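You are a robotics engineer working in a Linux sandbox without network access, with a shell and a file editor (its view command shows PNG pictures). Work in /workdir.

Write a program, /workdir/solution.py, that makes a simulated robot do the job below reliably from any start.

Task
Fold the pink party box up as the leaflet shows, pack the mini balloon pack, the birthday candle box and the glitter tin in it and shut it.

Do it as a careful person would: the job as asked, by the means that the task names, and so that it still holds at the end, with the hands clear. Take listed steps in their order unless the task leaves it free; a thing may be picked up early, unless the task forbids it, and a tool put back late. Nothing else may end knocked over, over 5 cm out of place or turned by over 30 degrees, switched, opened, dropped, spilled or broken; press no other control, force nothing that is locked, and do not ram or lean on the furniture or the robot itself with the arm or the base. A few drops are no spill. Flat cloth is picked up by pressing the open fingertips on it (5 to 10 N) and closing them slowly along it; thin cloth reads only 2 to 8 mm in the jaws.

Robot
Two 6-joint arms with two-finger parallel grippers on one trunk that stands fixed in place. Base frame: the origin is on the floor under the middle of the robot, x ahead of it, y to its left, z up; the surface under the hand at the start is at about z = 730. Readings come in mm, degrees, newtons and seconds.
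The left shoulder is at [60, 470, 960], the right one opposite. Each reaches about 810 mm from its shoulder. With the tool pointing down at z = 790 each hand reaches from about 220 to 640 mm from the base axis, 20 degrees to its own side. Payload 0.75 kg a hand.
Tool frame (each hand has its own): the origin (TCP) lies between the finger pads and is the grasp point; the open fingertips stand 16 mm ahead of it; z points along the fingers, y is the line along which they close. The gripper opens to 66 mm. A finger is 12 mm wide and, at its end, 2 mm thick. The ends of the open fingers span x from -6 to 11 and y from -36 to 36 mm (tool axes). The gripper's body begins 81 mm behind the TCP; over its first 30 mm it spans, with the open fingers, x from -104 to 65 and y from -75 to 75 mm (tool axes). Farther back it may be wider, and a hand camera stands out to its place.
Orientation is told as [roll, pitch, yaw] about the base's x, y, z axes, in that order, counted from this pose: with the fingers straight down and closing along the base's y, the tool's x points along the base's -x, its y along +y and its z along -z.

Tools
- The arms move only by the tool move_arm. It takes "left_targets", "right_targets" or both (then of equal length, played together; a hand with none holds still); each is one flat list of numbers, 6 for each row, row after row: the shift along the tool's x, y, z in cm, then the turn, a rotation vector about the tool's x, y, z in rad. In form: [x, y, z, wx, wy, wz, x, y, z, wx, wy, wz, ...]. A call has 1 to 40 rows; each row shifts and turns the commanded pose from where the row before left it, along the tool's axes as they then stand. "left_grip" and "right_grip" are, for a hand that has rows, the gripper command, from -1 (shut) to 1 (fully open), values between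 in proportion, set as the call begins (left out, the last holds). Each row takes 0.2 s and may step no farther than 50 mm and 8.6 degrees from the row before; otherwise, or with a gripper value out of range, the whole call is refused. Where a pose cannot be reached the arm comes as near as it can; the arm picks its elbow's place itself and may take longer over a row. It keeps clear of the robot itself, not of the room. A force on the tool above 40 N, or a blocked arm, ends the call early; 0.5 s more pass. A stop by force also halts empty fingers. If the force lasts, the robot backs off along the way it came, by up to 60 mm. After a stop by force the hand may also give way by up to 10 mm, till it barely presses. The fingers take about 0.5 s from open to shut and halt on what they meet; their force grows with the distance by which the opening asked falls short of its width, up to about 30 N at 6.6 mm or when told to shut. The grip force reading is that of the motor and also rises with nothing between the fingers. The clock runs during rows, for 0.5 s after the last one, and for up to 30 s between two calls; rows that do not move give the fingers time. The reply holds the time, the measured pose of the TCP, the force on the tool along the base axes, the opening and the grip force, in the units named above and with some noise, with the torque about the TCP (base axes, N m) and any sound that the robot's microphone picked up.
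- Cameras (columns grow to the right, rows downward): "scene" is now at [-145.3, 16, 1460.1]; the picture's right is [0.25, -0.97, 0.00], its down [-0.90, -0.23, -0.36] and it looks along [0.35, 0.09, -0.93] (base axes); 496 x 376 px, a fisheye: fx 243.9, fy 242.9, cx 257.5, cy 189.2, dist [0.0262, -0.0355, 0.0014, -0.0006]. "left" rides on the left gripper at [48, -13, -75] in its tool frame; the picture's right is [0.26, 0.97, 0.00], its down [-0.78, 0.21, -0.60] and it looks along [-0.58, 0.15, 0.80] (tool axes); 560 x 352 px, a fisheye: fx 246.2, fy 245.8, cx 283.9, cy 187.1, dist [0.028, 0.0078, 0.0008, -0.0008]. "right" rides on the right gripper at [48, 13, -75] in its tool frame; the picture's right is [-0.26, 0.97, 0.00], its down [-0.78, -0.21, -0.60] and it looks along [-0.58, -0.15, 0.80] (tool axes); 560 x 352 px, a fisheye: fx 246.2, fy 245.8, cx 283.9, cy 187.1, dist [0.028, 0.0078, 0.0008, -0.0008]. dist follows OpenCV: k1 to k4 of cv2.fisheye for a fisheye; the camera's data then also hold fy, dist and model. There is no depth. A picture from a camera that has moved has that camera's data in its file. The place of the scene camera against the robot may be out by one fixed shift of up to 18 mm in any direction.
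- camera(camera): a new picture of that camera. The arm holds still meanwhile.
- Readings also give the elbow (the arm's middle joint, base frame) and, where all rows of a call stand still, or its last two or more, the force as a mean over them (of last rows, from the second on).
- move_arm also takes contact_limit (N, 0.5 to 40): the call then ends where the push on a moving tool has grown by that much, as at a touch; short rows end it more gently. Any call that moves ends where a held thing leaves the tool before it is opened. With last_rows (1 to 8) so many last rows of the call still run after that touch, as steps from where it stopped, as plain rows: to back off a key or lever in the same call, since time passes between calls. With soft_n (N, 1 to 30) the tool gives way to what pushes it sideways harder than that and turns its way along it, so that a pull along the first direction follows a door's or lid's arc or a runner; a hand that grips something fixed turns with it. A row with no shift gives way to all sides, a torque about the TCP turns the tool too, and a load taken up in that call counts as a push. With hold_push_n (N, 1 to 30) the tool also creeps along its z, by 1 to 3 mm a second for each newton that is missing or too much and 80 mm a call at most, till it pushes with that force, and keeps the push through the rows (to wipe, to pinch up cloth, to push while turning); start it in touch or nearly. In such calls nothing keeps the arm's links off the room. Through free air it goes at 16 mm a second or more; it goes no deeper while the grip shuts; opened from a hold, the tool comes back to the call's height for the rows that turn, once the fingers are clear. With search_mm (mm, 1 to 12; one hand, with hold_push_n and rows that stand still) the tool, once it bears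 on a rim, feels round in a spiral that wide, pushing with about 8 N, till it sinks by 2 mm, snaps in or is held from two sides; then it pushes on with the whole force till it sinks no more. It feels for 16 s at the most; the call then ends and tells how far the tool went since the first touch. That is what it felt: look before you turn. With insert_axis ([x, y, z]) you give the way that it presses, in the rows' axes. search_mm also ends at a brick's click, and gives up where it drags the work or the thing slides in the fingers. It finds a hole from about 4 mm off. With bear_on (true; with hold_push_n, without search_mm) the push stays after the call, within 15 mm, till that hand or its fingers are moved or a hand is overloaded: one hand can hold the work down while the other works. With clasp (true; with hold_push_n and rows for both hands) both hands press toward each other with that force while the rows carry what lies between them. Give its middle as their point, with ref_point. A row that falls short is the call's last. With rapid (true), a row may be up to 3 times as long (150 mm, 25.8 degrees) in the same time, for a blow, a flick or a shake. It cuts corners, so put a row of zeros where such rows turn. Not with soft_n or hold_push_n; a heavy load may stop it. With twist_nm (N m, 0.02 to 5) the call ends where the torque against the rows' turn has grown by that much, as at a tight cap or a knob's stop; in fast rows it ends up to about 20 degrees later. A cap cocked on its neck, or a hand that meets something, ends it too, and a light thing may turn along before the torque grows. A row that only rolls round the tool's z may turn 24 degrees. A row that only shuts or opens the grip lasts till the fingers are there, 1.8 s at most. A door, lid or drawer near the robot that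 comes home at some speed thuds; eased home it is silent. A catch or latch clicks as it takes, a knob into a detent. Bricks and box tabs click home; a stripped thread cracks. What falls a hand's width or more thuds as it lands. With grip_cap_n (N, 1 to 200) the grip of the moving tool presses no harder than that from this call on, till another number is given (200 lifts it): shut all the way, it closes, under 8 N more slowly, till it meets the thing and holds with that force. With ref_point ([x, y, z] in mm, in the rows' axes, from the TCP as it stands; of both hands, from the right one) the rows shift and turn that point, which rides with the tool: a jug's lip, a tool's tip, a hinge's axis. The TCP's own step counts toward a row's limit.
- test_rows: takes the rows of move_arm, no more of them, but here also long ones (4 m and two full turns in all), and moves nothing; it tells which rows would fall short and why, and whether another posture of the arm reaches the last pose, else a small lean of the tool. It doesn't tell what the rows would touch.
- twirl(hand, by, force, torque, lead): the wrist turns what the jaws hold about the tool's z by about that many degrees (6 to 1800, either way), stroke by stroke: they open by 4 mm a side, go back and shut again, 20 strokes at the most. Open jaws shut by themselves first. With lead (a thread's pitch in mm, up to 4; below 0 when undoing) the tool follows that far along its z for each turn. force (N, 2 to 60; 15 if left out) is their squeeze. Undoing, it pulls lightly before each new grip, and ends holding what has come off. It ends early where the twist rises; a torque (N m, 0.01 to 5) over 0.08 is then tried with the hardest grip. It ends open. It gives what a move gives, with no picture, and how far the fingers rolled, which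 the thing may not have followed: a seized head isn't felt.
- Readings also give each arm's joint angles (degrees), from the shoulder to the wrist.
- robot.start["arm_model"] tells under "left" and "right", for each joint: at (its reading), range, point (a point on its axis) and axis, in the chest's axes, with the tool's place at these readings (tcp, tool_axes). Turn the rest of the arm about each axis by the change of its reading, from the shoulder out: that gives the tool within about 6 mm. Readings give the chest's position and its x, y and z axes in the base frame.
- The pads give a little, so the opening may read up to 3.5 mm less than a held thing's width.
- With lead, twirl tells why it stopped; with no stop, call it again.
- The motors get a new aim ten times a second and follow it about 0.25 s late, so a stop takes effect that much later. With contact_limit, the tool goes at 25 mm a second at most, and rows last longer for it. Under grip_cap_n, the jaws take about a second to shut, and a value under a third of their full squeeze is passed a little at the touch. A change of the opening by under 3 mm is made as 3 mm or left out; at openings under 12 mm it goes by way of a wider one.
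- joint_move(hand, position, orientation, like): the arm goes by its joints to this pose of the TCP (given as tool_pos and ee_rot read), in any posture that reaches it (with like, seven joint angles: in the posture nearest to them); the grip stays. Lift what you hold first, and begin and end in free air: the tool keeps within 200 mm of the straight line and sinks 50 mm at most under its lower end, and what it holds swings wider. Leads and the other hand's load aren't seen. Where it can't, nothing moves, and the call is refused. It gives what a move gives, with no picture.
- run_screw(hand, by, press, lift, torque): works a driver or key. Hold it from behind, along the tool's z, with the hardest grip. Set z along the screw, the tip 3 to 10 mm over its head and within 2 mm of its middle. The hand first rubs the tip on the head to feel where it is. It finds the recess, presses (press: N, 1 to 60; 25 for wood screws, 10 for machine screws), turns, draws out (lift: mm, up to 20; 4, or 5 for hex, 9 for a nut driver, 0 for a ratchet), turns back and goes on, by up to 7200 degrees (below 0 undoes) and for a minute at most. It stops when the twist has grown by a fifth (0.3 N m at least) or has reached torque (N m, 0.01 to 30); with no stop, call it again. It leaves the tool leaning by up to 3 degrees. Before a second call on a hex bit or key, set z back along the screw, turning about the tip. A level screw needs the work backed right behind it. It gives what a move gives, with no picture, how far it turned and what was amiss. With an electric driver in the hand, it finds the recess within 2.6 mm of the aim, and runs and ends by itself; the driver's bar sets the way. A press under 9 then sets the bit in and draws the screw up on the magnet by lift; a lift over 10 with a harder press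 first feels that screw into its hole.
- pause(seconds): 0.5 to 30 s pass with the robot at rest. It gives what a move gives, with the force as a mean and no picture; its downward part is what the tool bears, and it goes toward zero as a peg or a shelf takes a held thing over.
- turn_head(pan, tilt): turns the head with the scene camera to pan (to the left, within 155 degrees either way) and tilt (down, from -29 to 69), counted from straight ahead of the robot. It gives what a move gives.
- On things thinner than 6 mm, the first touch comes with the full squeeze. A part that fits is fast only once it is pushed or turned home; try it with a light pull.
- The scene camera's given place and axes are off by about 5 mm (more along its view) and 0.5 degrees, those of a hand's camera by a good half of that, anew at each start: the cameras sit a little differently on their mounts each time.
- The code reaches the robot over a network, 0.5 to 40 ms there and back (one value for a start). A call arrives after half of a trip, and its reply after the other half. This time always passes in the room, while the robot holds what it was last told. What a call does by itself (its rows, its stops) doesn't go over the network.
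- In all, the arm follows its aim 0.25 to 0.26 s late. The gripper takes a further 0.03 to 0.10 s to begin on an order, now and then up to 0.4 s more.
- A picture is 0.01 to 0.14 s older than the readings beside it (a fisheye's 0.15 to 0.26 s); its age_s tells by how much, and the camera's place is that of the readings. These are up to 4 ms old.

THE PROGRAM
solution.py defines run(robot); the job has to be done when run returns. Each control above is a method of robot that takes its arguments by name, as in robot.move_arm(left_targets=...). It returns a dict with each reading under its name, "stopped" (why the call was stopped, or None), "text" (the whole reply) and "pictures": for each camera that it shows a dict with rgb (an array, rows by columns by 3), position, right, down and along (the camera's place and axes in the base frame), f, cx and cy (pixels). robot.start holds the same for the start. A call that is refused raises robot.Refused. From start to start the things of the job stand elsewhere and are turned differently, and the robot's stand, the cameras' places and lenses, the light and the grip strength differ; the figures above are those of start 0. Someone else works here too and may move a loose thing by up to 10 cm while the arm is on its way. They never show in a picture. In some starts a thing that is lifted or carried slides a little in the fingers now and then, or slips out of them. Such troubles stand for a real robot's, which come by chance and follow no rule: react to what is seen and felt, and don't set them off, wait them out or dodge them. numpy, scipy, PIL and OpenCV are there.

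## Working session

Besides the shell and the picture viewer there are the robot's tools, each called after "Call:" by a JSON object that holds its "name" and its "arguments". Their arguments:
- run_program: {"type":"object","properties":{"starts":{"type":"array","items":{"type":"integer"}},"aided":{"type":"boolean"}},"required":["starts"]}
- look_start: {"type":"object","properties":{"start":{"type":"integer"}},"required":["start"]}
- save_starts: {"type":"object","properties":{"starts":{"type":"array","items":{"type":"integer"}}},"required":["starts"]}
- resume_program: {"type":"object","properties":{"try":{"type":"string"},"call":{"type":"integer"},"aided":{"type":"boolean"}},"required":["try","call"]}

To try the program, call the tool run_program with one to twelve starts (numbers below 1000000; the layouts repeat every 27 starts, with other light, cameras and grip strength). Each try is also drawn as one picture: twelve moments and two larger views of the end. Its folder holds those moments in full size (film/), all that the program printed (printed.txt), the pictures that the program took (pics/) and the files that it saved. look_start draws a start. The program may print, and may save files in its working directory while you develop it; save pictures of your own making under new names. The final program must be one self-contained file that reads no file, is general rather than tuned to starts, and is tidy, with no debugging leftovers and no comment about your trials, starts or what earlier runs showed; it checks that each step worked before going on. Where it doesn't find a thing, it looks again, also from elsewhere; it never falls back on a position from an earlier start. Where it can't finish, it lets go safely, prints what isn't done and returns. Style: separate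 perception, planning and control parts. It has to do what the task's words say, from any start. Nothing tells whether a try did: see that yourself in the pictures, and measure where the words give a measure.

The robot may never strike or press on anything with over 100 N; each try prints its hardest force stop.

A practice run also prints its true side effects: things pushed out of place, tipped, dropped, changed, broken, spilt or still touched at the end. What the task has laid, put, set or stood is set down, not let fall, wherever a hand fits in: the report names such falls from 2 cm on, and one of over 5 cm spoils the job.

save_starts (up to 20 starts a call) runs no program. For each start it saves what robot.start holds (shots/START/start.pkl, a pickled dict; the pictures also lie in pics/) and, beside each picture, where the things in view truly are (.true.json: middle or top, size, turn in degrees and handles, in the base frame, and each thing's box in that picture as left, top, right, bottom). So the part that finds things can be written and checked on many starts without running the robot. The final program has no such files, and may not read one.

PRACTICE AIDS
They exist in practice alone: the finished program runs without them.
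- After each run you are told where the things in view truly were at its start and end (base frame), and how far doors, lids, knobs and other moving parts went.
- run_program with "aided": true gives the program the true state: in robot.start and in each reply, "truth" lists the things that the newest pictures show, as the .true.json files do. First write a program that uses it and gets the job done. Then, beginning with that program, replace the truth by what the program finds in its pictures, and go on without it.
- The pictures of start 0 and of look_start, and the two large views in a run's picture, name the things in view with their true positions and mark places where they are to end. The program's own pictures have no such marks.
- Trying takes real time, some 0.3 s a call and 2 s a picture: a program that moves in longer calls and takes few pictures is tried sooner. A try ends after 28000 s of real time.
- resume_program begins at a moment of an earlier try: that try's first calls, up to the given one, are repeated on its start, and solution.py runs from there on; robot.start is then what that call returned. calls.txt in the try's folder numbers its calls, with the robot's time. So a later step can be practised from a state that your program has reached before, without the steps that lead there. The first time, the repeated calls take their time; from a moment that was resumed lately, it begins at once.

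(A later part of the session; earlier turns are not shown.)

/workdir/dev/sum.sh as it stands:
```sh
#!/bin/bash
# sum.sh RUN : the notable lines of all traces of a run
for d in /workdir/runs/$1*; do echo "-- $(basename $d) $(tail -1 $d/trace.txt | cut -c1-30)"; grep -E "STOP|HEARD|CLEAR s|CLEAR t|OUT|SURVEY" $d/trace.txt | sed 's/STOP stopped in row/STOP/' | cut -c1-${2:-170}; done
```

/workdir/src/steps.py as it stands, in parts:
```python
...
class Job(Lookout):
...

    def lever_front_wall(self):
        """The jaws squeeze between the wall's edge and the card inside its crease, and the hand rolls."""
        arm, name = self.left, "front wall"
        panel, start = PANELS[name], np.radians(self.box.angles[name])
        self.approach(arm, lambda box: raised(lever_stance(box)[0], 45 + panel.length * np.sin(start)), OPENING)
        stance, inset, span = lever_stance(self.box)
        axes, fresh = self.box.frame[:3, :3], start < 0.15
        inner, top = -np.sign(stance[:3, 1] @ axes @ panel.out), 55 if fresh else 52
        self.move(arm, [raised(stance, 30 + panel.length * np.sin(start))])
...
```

Call:
{"name": "run_program", "arguments": {"starts": [49,52,32,41,31,51], "aided": true}}

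```text
start 49: the program ran to its end; ended at 166 s after 123 calls; force stops 0; side effects: none; picture: runs/080_start49/film.png
truly, at the start (base frame, mm): pink party box middle [265.0, 278.0, 731.0], turned -126.0 degrees; mini balloon pack middle [436.0, -194.0, 747.0], turned -116.0 degrees; pink party box inside top [268.0, 275.0, 733.0], turned -126.0 degrees; birthday candle box middle [289.0, -108.0, 747.0], turned -123.0 degrees; glitter tin middle [363.0, -151.0, 747.0], turned -120.0 degrees; pink party box back wall middle [329.0, 231.0, 731.0], turned to -0.0 degrees (shut 90.0, open 0.0); pink party box lid middle [391.0, 185.0, 731.0], turned to -0.0 degrees (shut 90.0, open 0.0); pink party box left lid wing middle [446.0, 259.0, 731.0], turned to 0.0 degrees (shut 90.0, open 0.0); pink party box left back ear middle [388.0, 314.0, 731.0], turned to 0.0 degrees (shut 90.0, open 0.0); pink party box right lid wing middle [337.0, 111.0, 731.0], turned to 0.0 degrees (shut 90.0, open 0.0); pink party box right back ear middle [267.0, 149.0, 731.0], turned to 0.0 degrees (shut 90.0, open 0.0); pink party box tuck flap middle [451.0, 141.0, 731.0], turned to -0.0 degrees (shut 90.0, open 0.0); pink party box left outer wall middle [331.0, 367.0, 731.0], turned to -0.0 degrees (shut 90.0, open 0.0); pink party box right outer wall middle [200.0, 188.0, 731.0], turned to -0.0 degrees (shut 90.0, open 0.0); pink party box left wall top middle [349.0, 392.0, 731.0], turned to -0.0 degrees (shut 90.0, open 0.0); pink party box right wall top middle [181.0, 163.0, 731.0], turned to -0.0 degrees (shut 90.0, open 0.0)
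truly, at the end (base frame, mm): pink party box middle [386.0, 236.0, 731.0], turned -130.0 degrees; mini balloon pack middle [436.0, -194.0, 747.0], turned -116.0 degrees; pink party box inside top [389.0, 233.0, 733.0], turned -130.0 degrees; birthday candle box middle [289.0, -108.0, 747.0], turned -123.0 degrees; glitter tin middle [363.0, -151.0, 747.0], turned -120.0 degrees; goods board middle [363.0, -151.0, 734.0], turned -120.0 degrees; pink party box left front ear middle [394.0, 362.0, 745.0], turned to 0.0 degrees (shut 90.0, open 0.0); pink party box front wall middle [328.0, 284.0, 745.0], turned to 31.0 degrees (shut 90.0, open 0.0); pink party box left outer wall middle [457.0, 322.0, 732.0], turned to 0.1 degrees (shut 90.0, open 0.0); pink party box left wall top middle [476.0, 345.0, 732.0], turned to 0.0 degrees (shut 90.0, open 0.0); pink party box left inner wall middle [496.0, 368.0, 732.0], turned to 0.0 degrees (shut 90.0, open 0.0); pink party box right front ear middle [264.0, 204.0, 745.0], turned to 0.3 degrees (shut 90.0, open 0.0); pink party box right lid wing middle [449.0, 65.0, 733.0], turned to 0.1 degrees (shut 90.0, open 0.0); pink party box left back ear middle [511.0, 265.0, 732.0], turned to 0.1 degrees (shut 90.0, open 0.0); pink party box right inner wall middle [277.0, 103.0, 732.0], turned to 0.2 degrees (shut 90.0, open 0.0); pink party box right back ear middle [381.0, 108.0, 732.0], turned to -0.0 degrees (shut 90.0, open 0.0)
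truly, parts that move: pink party box back wall turns from 90 (shut) to 0 (open) degrees: -0 at the start, -0.1 to 0.1 on the way, 0.1 at the end; pink party box lid turns from 90 (shut) to 0 (open) degrees: -0 at the start, -0 to -0 on the way, -0 at the end; pink party box left lid wing turns from 90 (shut) to 0 (open) degrees: 0 at the start, 0 to 0.1 on the way, 0.1 at the end; pink party box left back ear turns from 90 (shut) to 0 (open) degrees: 0 at the start, 0 to 0.2 on the way, 0.1 at the end; pink party box right lid wing turns from 90 (shut) to 0 (open) degrees: 0 at the start, 0 to 0.2 on the way, 0.1 at the end; pink party box right back ear turns from 90 (shut) to 0 (open) degrees: 0 at the start, 0 to 0.1 on the way, -0 at the end; pink party box tuck flap turns from 90 (shut) to 0 (open) degrees: -0 at the start, -0 to -0 on the way, -0 at the end; pink party box left outer wall turns from 90 (shut) to 0 (open) degrees: -0 at the start, -0 to 0.1 on the way, 0.1 at the end
Trouble in raising the front and back walls: the left hand does not hold the card
Trouble in raising the front and back walls: the right arm does not reach [321. 141. 975.]
Trouble in raising the front and back walls: the right arm does not reach [321. 141. 975.]
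Not done: raising the front and back walls, folding in the ears, rolling the left wall, rolling the right wall, packing the goods, folding the lid's flaps, shutting the lid.

start 52: the program ran to its end; ended at 203 s after 166 calls; force stops 0; side effects: partybox is still touched; picture: runs/080_start52/film.png
truly, at the start (base frame, mm): pink party box middle [442.0, 234.0, 731.0], turned -59.0 degrees; mini balloon pack middle [536.0, -141.0, 747.0], turned -93.0 degrees; pink party box inside top [445.0, 236.0, 733.0], turned -59.0 degrees; birthday candle box middle [368.0, -120.0, 747.0], turned -100.0 degrees; glitter tin middle [452.0, -131.0, 747.0], turned -97.0 degrees; pink party box front wall middle [375.0, 194.0, 731.0], turned to 0.0 degrees (shut 90.0, open 0.0); pink party box left front ear middle [323.0, 282.0, 731.0], turned to -0.0 degrees (shut 90.0, open 0.0); pink party box left outer wall middle [385.0, 329.0, 731.0], turned to -0.0 degrees (shut 90.0, open 0.0); pink party box right front ear middle [428.0, 107.0, 731.0], turned to -0.0 degrees (shut 90.0, open 0.0); pink party box left wall top middle [369.0, 356.0, 731.0], turned to -0.0 degrees (shut 90.0, open 0.0); goods board middle [452.0, -131.0, 734.0], turned -97.0 degrees; pink party box right outer wall middle [499.0, 139.0, 731.0], turned to -0.0 degrees (shut 90.0, open 0.0); pink party box back wall middle [510.0, 275.0, 731.0], turned to -0.0 degrees (shut 90.0, open 0.0); pink party box left inner wall middle [353.0, 382.0, 731.0], turned to -0.0 degrees (shut 90.0, open 0.0); pink party box left back ear middle [456.0, 362.0, 731.0], turned to 0.0 degrees (shut 90.0, open 0.0); pink party box right wall top middle [515.0, 113.0, 731.0], turned to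 -0.0 degrees (shut 90.0, open 0.0)
truly, at the end (base frame, mm): pink party box middle [306.0, 445.0, 1030.0], turned 4.0 degrees; mini balloon pack middle [536.0, -141.0, 747.0], turned -93.0 degrees; pink party box inside top [305.0, 446.0, 1034.0], turned 4.0 degrees; birthday candle box middle [368.0, -120.0, 747.0], turned -100.0 degrees; glitter tin middle [452.0, -131.0, 747.0], turned -97.0 degrees; pink party box front wall middle [315.0, 397.0, 991.0], turned to 78.2 degrees (shut 90.0, open 0.0); pink party box right front ear middle [416.0, 405.0, 1006.0], turned to -0.0 degrees (shut 90.0, open 0.0); pink party box right outer wall middle [415.0, 453.0, 1047.0], turned to 0.1 degrees (shut 90.0, open 0.0); pink party box back wall middle [292.0, 479.0, 1101.0], turned to -0.4 degrees (shut 90.0, open 0.0); pink party box left front ear middle [214.0, 392.0, 974.0], turned to 0.0 degrees (shut 90.0, open 0.0); pink party box right wall top middle [446.0, 454.0, 1052.0], turned to -0.1 degrees (shut 90.0, open 0.0); pink party box left outer wall middle [196.0, 438.0, 1013.0], turned to 0.2 degrees (shut 90.0, open 0.0); pink party box right back ear middle [394.0, 485.0, 1115.0], turned to 0.1 degrees (shut 90.0, open 0.0); pink party box right inner wall middle [475.0, 456.0, 1057.0], turned to -0.0 degrees (shut 90.0, open 0.0); pink party box left back ear middle [192.0, 471.0, 1084.0], turned to 0.3 degrees (shut 90.0, open 0.0); pink party box left wall top middle [166.0, 436.0, 1008.0], turned to 0.1 degrees (shut 90.0, open 0.0)
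truly, parts that move: pink party box front wall turns from 90 (shut) to 0 (open) degrees: 0 at the start, 0 to 139 on the way, 78.2 at the end; pink party box left front ear turns from 90 (shut) to 0 (open) degrees: -0 at the start, -9 to 0.1 on the way, 0 at the end; pink party box left outer wall turns from 90 (shut) to 0 (open) degrees: -0 at the start, -0 to 1.7 on the way, 0.2 at the end; pink party box right front ear turns from 90 (shut) to 0 (open) degrees: -0 at the start, -9 to 0.1 on the way, -0 at the end; pink party box left wall top turns from 90 (shut) to 0 (open) degrees: -0 at the start, -0 to 0.1 on the way, 0.1 at the end; pink party box right outer wall turns from 90 (shut) to 0 (open) degrees: -0 at the start, -0 to 1.5 on the way, 0.1 at the end; pink party box back wall turns from 90 (shut) to 0 (open) degrees: -0 at the start, -0.4 to 12.6 on the way, -0.4 at the end; pink party box left inner wall turns from 90 (shut) to 0 (open) degrees: -0 at the start, -0 to -0 on the way, -0 at the end
Trouble in raising the front and back walls: the box does not stay in its place
Trouble in raising the front and back walls: the box is not to be seen
Trouble in raising the front and back walls: the box is not to be seen
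Not done: raising the front and back walls, folding in the ears, rolling the left wall, rolling the right wall, packing the goods, folding the lid's flaps, shutting the lid.

start 32: the program ran to its end; ended at 164 s after 128 calls; force stops 0; side effects: partybox is still touched; picture: runs/080_start32/film.png
truly, at the start (base frame, mm): pink party box middle [470.0, 286.0, 731.0], turned -87.0 degrees; mini balloon pack middle [491.0, -233.0, 747.0], turned 162.0 degrees; pink party box inside top [474.0, 286.0, 733.0], turned -87.0 degrees; birthday candle box middle [555.0, -76.0, 747.0], turned 155.0 degrees; glitter tin middle [523.0, -154.0, 747.0], turned 158.0 degrees; pink party box front wall middle [391.0, 282.0, 731.0], turned to 0.0 degrees (shut 90.0, open 0.0); pink party box right front ear middle [398.0, 180.0, 731.0], turned to -0.0 degrees (shut 90.0, open 0.0); pink party box right outer wall middle [476.0, 175.0, 731.0], turned to -0.0 degrees (shut 90.0, open 0.0); pink party box right wall top middle [478.0, 145.0, 731.0], turned to -0.0 degrees (shut 90.0, open 0.0); pink party box right inner wall middle [479.0, 115.0, 731.0], turned to -0.0 degrees (shut 90.0, open 0.0); pink party box left front ear middle [387.0, 384.0, 731.0], turned to -0.0 degrees (shut 90.0, open 0.0); pink party box right back ear middle [553.0, 188.0, 731.0], turned to 0.0 degrees (shut 90.0, open 0.0); pink party box back wall middle [549.0, 291.0, 731.0], turned to -0.0 degrees (shut 90.0, open 0.0); pink party box left outer wall middle [464.0, 397.0, 731.0], turned to -0.0 degrees (shut 90.0, open 0.0); pink party box left wall top middle [462.0, 428.0, 731.0], turned to -0.0 degrees (shut 90.0, open 0.0); pink party box left back ear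 middle [542.0, 393.0, 731.0], turned to 0.0 degrees (shut 90.0, open 0.0)
truly, at the end (base frame, mm): pink party box middle [326.0, 448.0, 1042.0], turned 0.0 degrees; mini balloon pack middle [491.0, -233.0, 747.0], turned 162.0 degrees; pink party box inside top [326.0, 448.0, 1046.0], turned 0.0 degrees; birthday candle box middle [555.0, -76.0, 747.0], turned 155.0 degrees; glitter tin middle [523.0, -154.0, 747.0], turned 158.0 degrees; pink party box front wall middle [326.0, 403.0, 981.0], turned to 32.4 degrees (shut 90.0, open 0.0); pink party box right front ear middle [429.0, 404.0, 982.0], turned to 0.0 degrees (shut 90.0, open 0.0); pink party box left front ear middle [224.0, 404.0, 981.0], turned to 0.2 degrees (shut 90.0, open 0.0); pink party box right outer wall middle [437.0, 448.0, 1043.0], turned to 0.2 degrees (shut 90.0, open 0.0); pink party box back wall middle [326.0, 481.0, 1114.0], turned to -0.2 degrees (shut 90.0, open 0.0); pink party box left outer wall middle [215.0, 448.0, 1041.0], turned to -0.1 degrees (shut 90.0, open 0.0); pink party box right wall top middle [468.0, 447.0, 1043.0], turned to -0.1 degrees (shut 90.0, open 0.0); pink party box right back ear middle [428.0, 481.0, 1113.0], turned to 0.4 degrees (shut 90.0, open 0.0); pink party box left wall top middle [184.0, 448.0, 1041.0], turned to -0.0 degrees (shut 90.0, open 0.0); pink party box left back ear middle [223.0, 481.0, 1112.0], turned to 0.2 degrees (shut 90.0, open 0.0); pink party box right inner wall middle [498.0, 447.0, 1043.0], turned to -0.0 degrees (shut 90.0, open 0.0)
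truly, parts that move: pink party box front wall turns from 90 (shut) to 0 (open) degrees: 0 at the start, 0 to 68.3 on the way, 32.4 at the end; pink party box right front ear turns from 90 (shut) to 0 (open) degrees: -0 at the start, -0 to -0 on the way, 0 at the end; pink party box right outer wall turns from 90 (shut) to 0 (open) degrees: -0 at the start, -0 to 0.3 on the way, 0.2 at the end; pink party box right wall top turns from 90 (shut) to 0 (open) degrees: -0 at the start, -0.1 to -0 on the way, -0.1 at the end; pink party box right inner wall turns from 90 (shut) to 0 (open) degrees: -0 at the start, -0 to -0 on the way, -0 at the end; pink party box left front ear turns from 90 (shut) to 0 (open) degrees: -0 at the start, -0 to 0.2 on the way, 0.2 at the end; pink party box right back ear turns from 90 (shut) to 0 (open) degrees: 0 at the start, 0 to 0.4 on the way, 0.4 at the end; pink party box back wall turns from 90 (shut) to 0 (open) degrees: -0 at the start, -0.2 to -0 on the way, -0.2 at the end
Trouble in raising the front and back walls: the box does not stay in its place
Trouble in raising the front and back walls: the box is not to be seen
Trouble in raising the front and back walls: the box is not to be seen
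Not done: raising the front and back walls, folding in the ears, rolling the left wall, rolling the right wall, packing the goods, folding the lid's flaps, shutting the lid.

start 41: the program ran to its end; ended at 161 s after 129 calls; force stops 0; side effects: partybox is still touched; picture: runs/080_start41/film.png
truly, at the start (base frame, mm): pink party box middle [437.0, 256.0, 731.0], turned -75.0 degrees; mini balloon pack middle [417.0, -91.0, 747.0], turned 102.0 degrees; pink party box inside top [441.0, 257.0, 733.0], turned -75.0 degrees; birthday candle box middle [585.0, -68.0, 747.0], turned 95.0 degrees; glitter tin middle [501.0, -80.0, 747.0], turned 98.0 degrees; pink party box front wall middle [361.0, 236.0, 731.0], turned to 0.0 degrees (shut 90.0, open 0.0); goods board middle [501.0, -80.0, 734.0], turned 98.0 degrees; pink party box left front ear middle [336.0, 335.0, 731.0], turned to -0.0 degrees (shut 90.0, open 0.0); pink party box right front ear middle [388.0, 137.0, 731.0], turned to -0.0 degrees (shut 90.0, open 0.0); pink party box left outer wall middle [408.0, 363.0, 731.0], turned to -0.0 degrees (shut 90.0, open 0.0); pink party box right outer wall middle [465.0, 149.0, 731.0], turned to -0.0 degrees (shut 90.0, open 0.0); pink party box back wall middle [513.0, 276.0, 731.0], turned to -0.0 degrees (shut 90.0, open 0.0); pink party box left wall top middle [400.0, 393.0, 731.0], turned to -0.0 degrees (shut 90.0, open 0.0); pink party box right wall top middle [473.0, 119.0, 731.0], turned to -0.0 degrees (shut 90.0, open 0.0); pink party box left back ear middle [486.0, 375.0, 731.0], turned to 0.0 degrees (shut 90.0, open 0.0); pink party box right back ear middle [538.0, 177.0, 731.0], turned to 0.0 degrees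 (shut 90.0, open 0.0)
truly, at the end (base frame, mm): pink party box middle [331.0, 457.0, 1047.0], turned 1.0 degrees; mini balloon pack middle [417.0, -91.0, 747.0], turned 102.0 degrees; pink party box inside top [331.0, 458.0, 1052.0], turned 1.0 degrees; birthday candle box middle [585.0, -68.0, 747.0], turned 95.0 degrees; glitter tin middle [501.0, -80.0, 747.0], turned 98.0 degrees; pink party box front wall middle [334.0, 413.0, 985.0], turned to 29.2 degrees (shut 90.0, open 0.0); pink party box right front ear middle [436.0, 416.0, 989.0], turned to 0.0 degrees (shut 90.0, open 0.0); pink party box left front ear middle [231.0, 413.0, 983.0], turned to 0.2 degrees (shut 90.0, open 0.0); pink party box right outer wall middle [442.0, 459.0, 1051.0], turned to -0.1 degrees (shut 90.0, open 0.0); pink party box back wall middle [329.0, 491.0, 1119.0], turned to -0.3 degrees (shut 90.0, open 0.0); pink party box left outer wall middle [220.0, 456.0, 1044.0], turned to -0.1 degrees (shut 90.0, open 0.0); pink party box right wall top middle [473.0, 459.0, 1052.0], turned to -0.0 degrees (shut 90.0, open 0.0); pink party box left wall top middle [189.0, 456.0, 1043.0], turned to -0.0 degrees (shut 90.0, open 0.0); pink party box right back ear middle [431.0, 491.0, 1121.0], turned to 0.4 degrees (shut 90.0, open 0.0); pink party box left back ear middle [226.0, 489.0, 1115.0], turned to 0.1 degrees (shut 90.0, open 0.0); pink party box right inner wall middle [503.0, 460.0, 1053.0], turned to -0.0 degrees (shut 90.0, open 0.0)
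truly, parts that move: pink party box front wall turns from 90 (shut) to 0 (open) degrees: 0 at the start, 0 to 63.4 on the way, 29.2 at the end; pink party box left front ear turns from 90 (shut) to 0 (open) degrees: -0 at the start, -0 to 0.2 on the way, 0.2 at the end; pink party box right front ear turns from 90 (shut) to 0 (open) degrees: -0 at the start, -0 to -0 on the way, 0 at the end; pink party box left outer wall turns from 90 (shut) to 0 (open) degrees: -0 at the start, -0.1 to 0.2 on the way, -0.1 at the end; pink party box right outer wall turns from 90 (shut) to 0 (open) degrees: -0 at the start, -0.1 to 0.3 on the way, -0.1 at the end; pink party box back wall turns from 90 (shut) to 0 (open) degrees: -0 at the start, -0.3 to 0.1 on the way, -0.3 at the end; pink party box left wall top turns from 90 (shut) to 0 (open) degrees: -0 at the start, -0 to -0 on the way, -0 at the end; pink party box right wall top turns from 90 (shut) to 0 (open) degrees: -0 at the start, -0 to -0 on the way, -0 at the end
Trouble in raising the front and back walls: the box does not stay in its place
Trouble in raising the front and back walls: the box is not to be seen
Trouble in raising the front and back walls: the box is not to be seen
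Not done: raising the front and back walls, folding in the ears, rolling the left wall, rolling the right wall, packing the goods, folding the lid's flaps, shutting the lid.

start 31: the program ran to its end; ended at 187 s after 131 calls; force stops 0; side effects: none; picture: runs/080_start31/film.png
truly, at the start (base frame, mm): pink party box middle [366.0, 293.0, 731.0], turned -107.0 degrees; mini balloon pack middle [505.0, -31.0, 747.0], turned -20.0 degrees; pink party box inside top [370.0, 292.0, 733.0], turned -107.0 degrees; birthday candle box middle [435.0, -185.0, 747.0], turned -27.0 degrees; glitter tin middle [470.0, -108.0, 747.0], turned -24.0 degrees; pink party box back wall middle [442.0, 270.0, 731.0], turned to -0.0 degrees (shut 90.0, open 0.0); pink party box left back ear middle [470.0, 368.0, 731.0], turned to 0.0 degrees (shut 90.0, open 0.0); pink party box left outer wall middle [399.0, 399.0, 731.0], turned to -0.0 degrees (shut 90.0, open 0.0); pink party box lid middle [516.0, 247.0, 731.0], turned to -0.0 degrees (shut 90.0, open 0.0); pink party box left lid wing middle [543.0, 335.0, 731.0], turned to 0.0 degrees (shut 90.0, open 0.0); pink party box left wall top middle [408.0, 428.0, 731.0], turned to -0.0 degrees (shut 90.0, open 0.0); goods board middle [470.0, -108.0, 734.0], turned -24.0 degrees; pink party box left inner wall middle [416.0, 457.0, 731.0], turned to -0.0 degrees (shut 90.0, open 0.0); pink party box right back ear middle [411.0, 172.0, 731.0], turned to 0.0 degrees (shut 90.0, open 0.0); pink party box front wall middle [291.0, 316.0, 731.0], turned to 0.0 degrees (shut 90.0, open 0.0); pink party box left front ear middle [322.0, 413.0, 731.0], turned to -0.0 degrees (shut 90.0, open 0.0)
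truly, at the end (base frame, mm): pink party box middle [419.0, 241.0, 732.0], turned -93.0 degrees; mini balloon pack middle [505.0, -31.0, 747.0], turned -20.0 degrees; pink party box inside top [423.0, 241.0, 733.0], turned -93.0 degrees; birthday candle box middle [435.0, -185.0, 747.0], turned -27.0 degrees; glitter tin middle [470.0, -108.0, 747.0], turned -24.0 degrees; pink party box left front ear middle [348.0, 347.0, 742.0], turned to 0.0 degrees (shut 90.0, open 0.0); pink party box left inner wall middle [427.0, 413.0, 732.0], turned to -0.0 degrees (shut 90.0, open 0.0); pink party box left wall top middle [426.0, 383.0, 732.0], turned to -0.1 degrees (shut 90.0, open 0.0); pink party box left outer wall middle [424.0, 352.0, 732.0], turned to 0.1 degrees (shut 90.0, open 0.0); goods board middle [470.0, -108.0, 734.0], turned -24.0 degrees; pink party box front wall middle [342.0, 245.0, 742.0], turned to 23.2 degrees (shut 90.0, open 0.0); pink party box left back ear middle [501.0, 340.0, 732.0], turned to 0.0 degrees (shut 90.0, open 0.0); pink party box right inner wall middle [411.0, 69.0, 732.0], turned to -0.1 degrees (shut 90.0, open 0.0); pink party box back wall middle [498.0, 237.0, 732.0], turned to -0.4 degrees (shut 90.0, open 0.0); pink party box right wall top middle [412.0, 99.0, 732.0], turned to -0.2 degrees (shut 90.0, open 0.0); pink party box right front ear middle [339.0, 142.0, 742.0], turned to 0.0 degrees (shut 90.0, open 0.0)
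truly, parts that move: pink party box back wall turns from 90 (shut) to 0 (open) degrees: -0 at the start, -0.5 to 0.2 on the way, -0.4 at the end; pink party box left back ear turns from 90 (shut) to 0 (open) degrees: 0 at the start, 0 to 0.1 on the way, 0 at the end; pink party box left outer wall turns from 90 (shut) to 0 (open) degrees: -0 at the start, -0 to 0.9 on the way, 0.1 at the end; pink party box lid turns from 90 (shut) to 0 (open) degrees: -0 at the start, -0.1 to -0 on the way, -0.1 at the end; pink party box left lid wing turns from 90 (shut) to 0 (open) degrees: 0 at the start, 0 to 0 on the way, -0 at the end; pink party box left wall top turns from 90 (shut) to 0 (open) degrees: -0 at the start, -0.1 to -0 on the way, -0.1 at the end; pink party box left inner wall turns from 90 (shut) to 0 (open) degrees: -0 at the start, -0 to -0 on the way, -0 at the end; pink party box right back ear turns from 90 (shut) to 0 (open) degrees: 0 at the start, 0 to 0.2 on the way, 0.2 at the end
Trouble in raising the front and back walls: the left hand does not hold the card
Trouble in raising the front and back walls: the right arm does not reach [330. 141. 975.]
Trouble in raising the front and back walls: the right arm does not reach [330. 141. 975.]
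Not done: raising the front and back walls, folding in the ears, rolling the left wall, rolling the right wall, packing the goods, folding the lid's flaps, shutting the lid.

start 51: the program ran to its end; ended at 172 s after 143 calls; force stops 0; side effects: partybox is still touched; picture: runs/080_start51/film.png
truly, at the start (base frame, mm): pink party box middle [316.0, 146.0, 731.0], turned -112.0 degrees; mini balloon pack middle [453.0, -152.0, 747.0], turned -93.0 degrees; pink party box inside top [319.0, 145.0, 733.0], turned -112.0 degrees; birthday candle box middle [284.0, -131.0, 747.0], turned -100.0 degrees; glitter tin middle [368.0, -142.0, 747.0], turned -97.0 degrees; goods board middle [368.0, -142.0, 734.0], turned -97.0 degrees; pink party box back wall middle [389.0, 116.0, 731.0], turned to -0.0 degrees (shut 90.0, open 0.0); pink party box right outer wall middle [273.0, 44.0, 731.0], turned to -0.0 degrees (shut 90.0, open 0.0); pink party box right back ear middle [348.0, 22.0, 731.0], turned to 0.0 degrees (shut 90.0, open 0.0); pink party box front wall middle [243.0, 176.0, 731.0], turned to 0.0 degrees (shut 90.0, open 0.0); pink party box right wall top middle [262.0, 15.0, 731.0], turned to -0.0 degrees (shut 90.0, open 0.0); pink party box lid middle [460.0, 87.0, 731.0], turned to -0.0 degrees (shut 90.0, open 0.0); pink party box left back ear middle [426.0, 211.0, 731.0], turned to 0.0 degrees (shut 90.0, open 0.0); pink party box left outer wall middle [358.0, 249.0, 731.0], turned to -0.0 degrees (shut 90.0, open 0.0); pink party box right inner wall middle [250.0, -13.0, 731.0], turned to -0.0 degrees (shut 90.0, open 0.0); pink party box right front ear middle [205.0, 81.0, 731.0], turned to -0.0 degrees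 (shut 90.0, open 0.0)
truly, at the end (base frame, mm): pink party box middle [331.0, 452.0, 1043.0], turned 1.0 degrees; mini balloon pack middle [453.0, -152.0, 747.0], turned -93.0 degrees; pink party box inside top [330.0, 452.0, 1047.0], turned 1.0 degrees; birthday candle box middle [284.0, -131.0, 747.0], turned -100.0 degrees; glitter tin middle [368.0, -142.0, 747.0], turned -97.0 degrees; pink party box front wall middle [332.0, 408.0, 981.0], turned to 31.1 degrees (shut 90.0, open 0.0); pink party box right front ear middle [434.0, 409.0, 983.0], turned to 0.0 degrees (shut 90.0, open 0.0); pink party box left front ear middle [229.0, 408.0, 980.0], turned to 0.2 degrees (shut 90.0, open 0.0); pink party box right outer wall middle [442.0, 453.0, 1045.0], turned to 0.2 degrees (shut 90.0, open 0.0); pink party box back wall middle [329.0, 485.0, 1115.0], turned to -0.2 degrees (shut 90.0, open 0.0); pink party box left outer wall middle [220.0, 451.0, 1042.0], turned to -0.1 degrees (shut 90.0, open 0.0); pink party box right wall top middle [472.0, 453.0, 1045.0], turned to -0.1 degrees (shut 90.0, open 0.0); pink party box left wall top middle [189.0, 451.0, 1041.0], turned to -0.0 degrees (shut 90.0, open 0.0); pink party box right back ear middle [432.0, 485.0, 1115.0], turned to 0.1 degrees (shut 90.0, open 0.0); pink party box left back ear middle [227.0, 483.0, 1112.0], turned to 0.3 degrees (shut 90.0, open 0.0); pink party box right inner wall middle [502.0, 453.0, 1045.0], turned to -0.0 degrees (shut 90.0, open 0.0)
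truly, parts that move: pink party box back wall turns from 90 (shut) to 0 (open) degrees: -0 at the start, -0.2 to 0.1 on the way, -0.2 at the end; pink party box right outer wall turns from 90 (shut) to 0 (open) degrees: -0 at the start, -0 to 0.4 on the way, 0.2 at the end; pink party box right back ear turns from 90 (shut) to 0 (open) degrees: 0 at the start, 0 to 0.1 on the way, 0.1 at the end; pink party box front wall turns from 90 (shut) to 0 (open) degrees: 0 at the start, 0 to 67.4 on the way, 31.1 at the end; pink party box right wall top turns from 90 (shut) to 0 (open) degrees: -0 at the start, -0.1 to -0 on the way, -0.1 at the end; pink party box lid turns from 90 (shut) to 0 (open) degrees: -0 at the start, -0.1 to -0 on the way, -0 at the end; pink party box left back ear turns from 90 (shut) to 0 (open) degrees: 0 at the start, 0 to 0.3 on the way, 0.3 at the end; pink party box left outer wall turns from 90 (shut) to 0 (open) degrees: -0 at the start, -0.1 to 0.1 on the way, -0.1 at the end
Trouble in raising the front and back walls: the box does not stay in its place
Trouble in raising the front and back walls: the box is not to be seen
Trouble in raising the front and back walls: the box is not to be seen
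Not done: raising the front and back walls, folding in the ears, rolling the left wall, rolling the right wall, packing the goods, folding the lid's flaps, shutting the lid.
```

```bash
cd /workdir && dev/sum.sh 080 | grep -v "HEARD click"
```

```text
-- 080_start31 131 187s park<clear_hands:520 
95 134s raise_front_wall:115<raise_long_walls l [-94 -4 19] e[-7 -1 4] g0.0 F[6 -4 -3] fw=21 box[412 241 -1 0] STOP 9 (left hand): the held thing left the tool; the comma
99 151s CLEAR the left hand does not hold the card
113 169s CLEAR the right arm does not reach [330. 141. 975.]
125 181s CLEAR the right arm does not reach [330. 141. 975.]
-- 080_start32 128 164s park<clear_hands:520 
98 135s CLEAR the box does not stay in its place
110 148s CLEAR the box is not to be seen
122 158s CLEAR the box is not to be seen
-- 080_start41 129 161s park<clear_hands:520 
99 133s CLEAR the box does not stay in its place
111 145s CLEAR the box is not to be seen
123 155s CLEAR the box is not to be seen
-- 080_start49 123 166s park<clear_hands:520 
93 131s CLEAR the left hand does not hold the card
105 148s CLEAR the right arm does not reach [321. 141. 975.]
117 160s CLEAR the right arm does not reach [321. 141. 975.]
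-- 080_start51 143 172s park<clear_hands:520 
113 143s CLEAR the box does not stay in its place
125 156s CLEAR the box is not to be seen
137 166s CLEAR the box is not to be seen
-- 080_start52 166 203s park<clear_hands:520 
136 177s CLEAR the box does not stay in its place
148 188s CLEAR the box is not to be seen
160 198s CLEAR the box is not to be seen
```

```bash
cd /workdir/runs && for s in 31 49 32 51; do echo "-- $s"; sed -n '/== lever_front/,/CLEAR/p' 080_start$s/trace.txt | grep -E "lever_front_wall:(8[2-9]|9.|10.)|raise_front" | sed 's/<raise_long_walls//; s/lever_front_wall//' | cut -c1-135 | head -9; done; echo "-- 52";  sed -n '/== raise_front/,/CLEAR/p' 080_start52/trace.txt | sed 's/<raise_long_walls//' | cut -c1-135 | tail -14
```

```text
-- 31
80 115s :83 l [-64 -4 3] e[2 0 0] g58.1 F[6 -1 19]  box[369 238 -15 0]
81 117s :91 l [-64 -4 4] e[-0 0 -0] g58.0 F[-4 3 19] 
82 120s :92 l [-50 -4 25] e[1 0 0] g50.0 F[-11 4 29] fw=67
83 121s :95 l [-51 -4 30] e[-0 1 -1] g61.9 F[6 -3 -8] fw=31 box[369 239 -15 76]
84 123s :101 l [-52 -4 29] e[-2 1 -0] g65.9 F[1 -3 -9]  box[356 242 -15 132]
86 124s :102  box[352 243 -15 134]
87 124s LOOK :102 moved[-10.2 0.1 -0.0][-0.0 0.0 -0.5] err[-118.1 -3.9 -64.2][-0.3 67.4 -0.9] fw=62(31)
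87 124s == raise_front_wall
88 125s swing<approach:34<raise_front_wall l [-50 -4 30] e[-3 0 0] g65.9 F[-1 -4 -8]  box[364 272 -15 126]
-- 49
80 116s :83 l [-64 2 2] e[2 -0 0] g58.8 F[8 1 19] 
81 118s :91 l [-64 1 3] e[0 -1 0] g57.4 F[-4 0 17] 
82 120s :92 l [-50 1 23] e[1 -1 -1] g49.6 F[-14 -1 28] fw=67
83 122s :95 l [-52 1 28] e[-1 2 -1] g61.6 F[7 0 -8] fw=31 box[357 226 -39 77]
84 124s :101 l [-53 0 28] e[-1 0 1] g65.8 F[1 0 -8]  box[345 231 -39 134]
86 125s :102  box[342 233 -39 136]
87 125s LOOK :102 moved[-2.1 -3.6 0.0][-0.0 -0.0 -0.4] err[-116.5 -1.8 -73.6][-0.3 67.3 -0.2] fw=53(31)
87 125s == raise_front_wall
88 126s swing<approach:34<raise_front_wall l [-51 1 29] e[0 0 1] g65.8 F[3 -0 -0]  box[364 252 -40 130]
-- 32
79 118s :83 l [-65 2 2] e[3 0 -0] g59.5 F[5 -2 19] 
80 119s :91 l [-65 2 3] e[0 0 -0] g59.1 F[-3 1 20] 
81 122s :92 l [-52 2 24] e[-1 -0 -0] g48.5 F[-13 10 28] fw=68
82 124s :95 l [-52 0 29] e[-0 -1 -1] g60.6 F[6 -7 -8] fw=32 box[422 232 7 76]
83 126s :101 l [-52 0 31] e[0 -2 -0] g65.7 F[-0 -6 -8]  box[408 230 7 135]
85 127s :102 
86 127s LOOK :102 moved[67.1 65.2 0.0][0.0 0.0 -28.7] err[-89.9 70.0 -133.3][-16.1 65.7 -25.6] fw=1(32)
-- 51
94 128s :83 l [-69 -1 1] e[2 0 -0] g57.6 F[8 -2 17] 
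95 129s :91 l [-70 -1 2] e[-0 0 0] g56.9 F[-7 1 20] 
96 132s :92 l [-56 -1 23] e[0 0 1] g48.6 F[-14 4 30] fw=67
97 134s :95 l [-57 -2 30] e[-1 1 -1] g60.6 F[6 -3 -9] fw=31 box[356 210 -21 76]
98 136s :101 l [-57 -2 33] e[-2 1 -1] g65.6 F[1 -2 -9]  box[345 214 -20 133]
100 137s :102  box[341 216 -20 135]
101 137s LOOK :102 moved[-5.9 -8.4 0.0][-0.0 0.0 0.2] err[-119.7 -9.3 -63.9][0.4 66.9 -0.5] fw=57(31)
101 137s == raise_front_wall
102 138s swing<approach:34<raise_front_wall l [-53 -2 35] e[-1 2 -0] g65.6 F[-1 -3 -9]  box[353 236 -20 128]
-- 52
```

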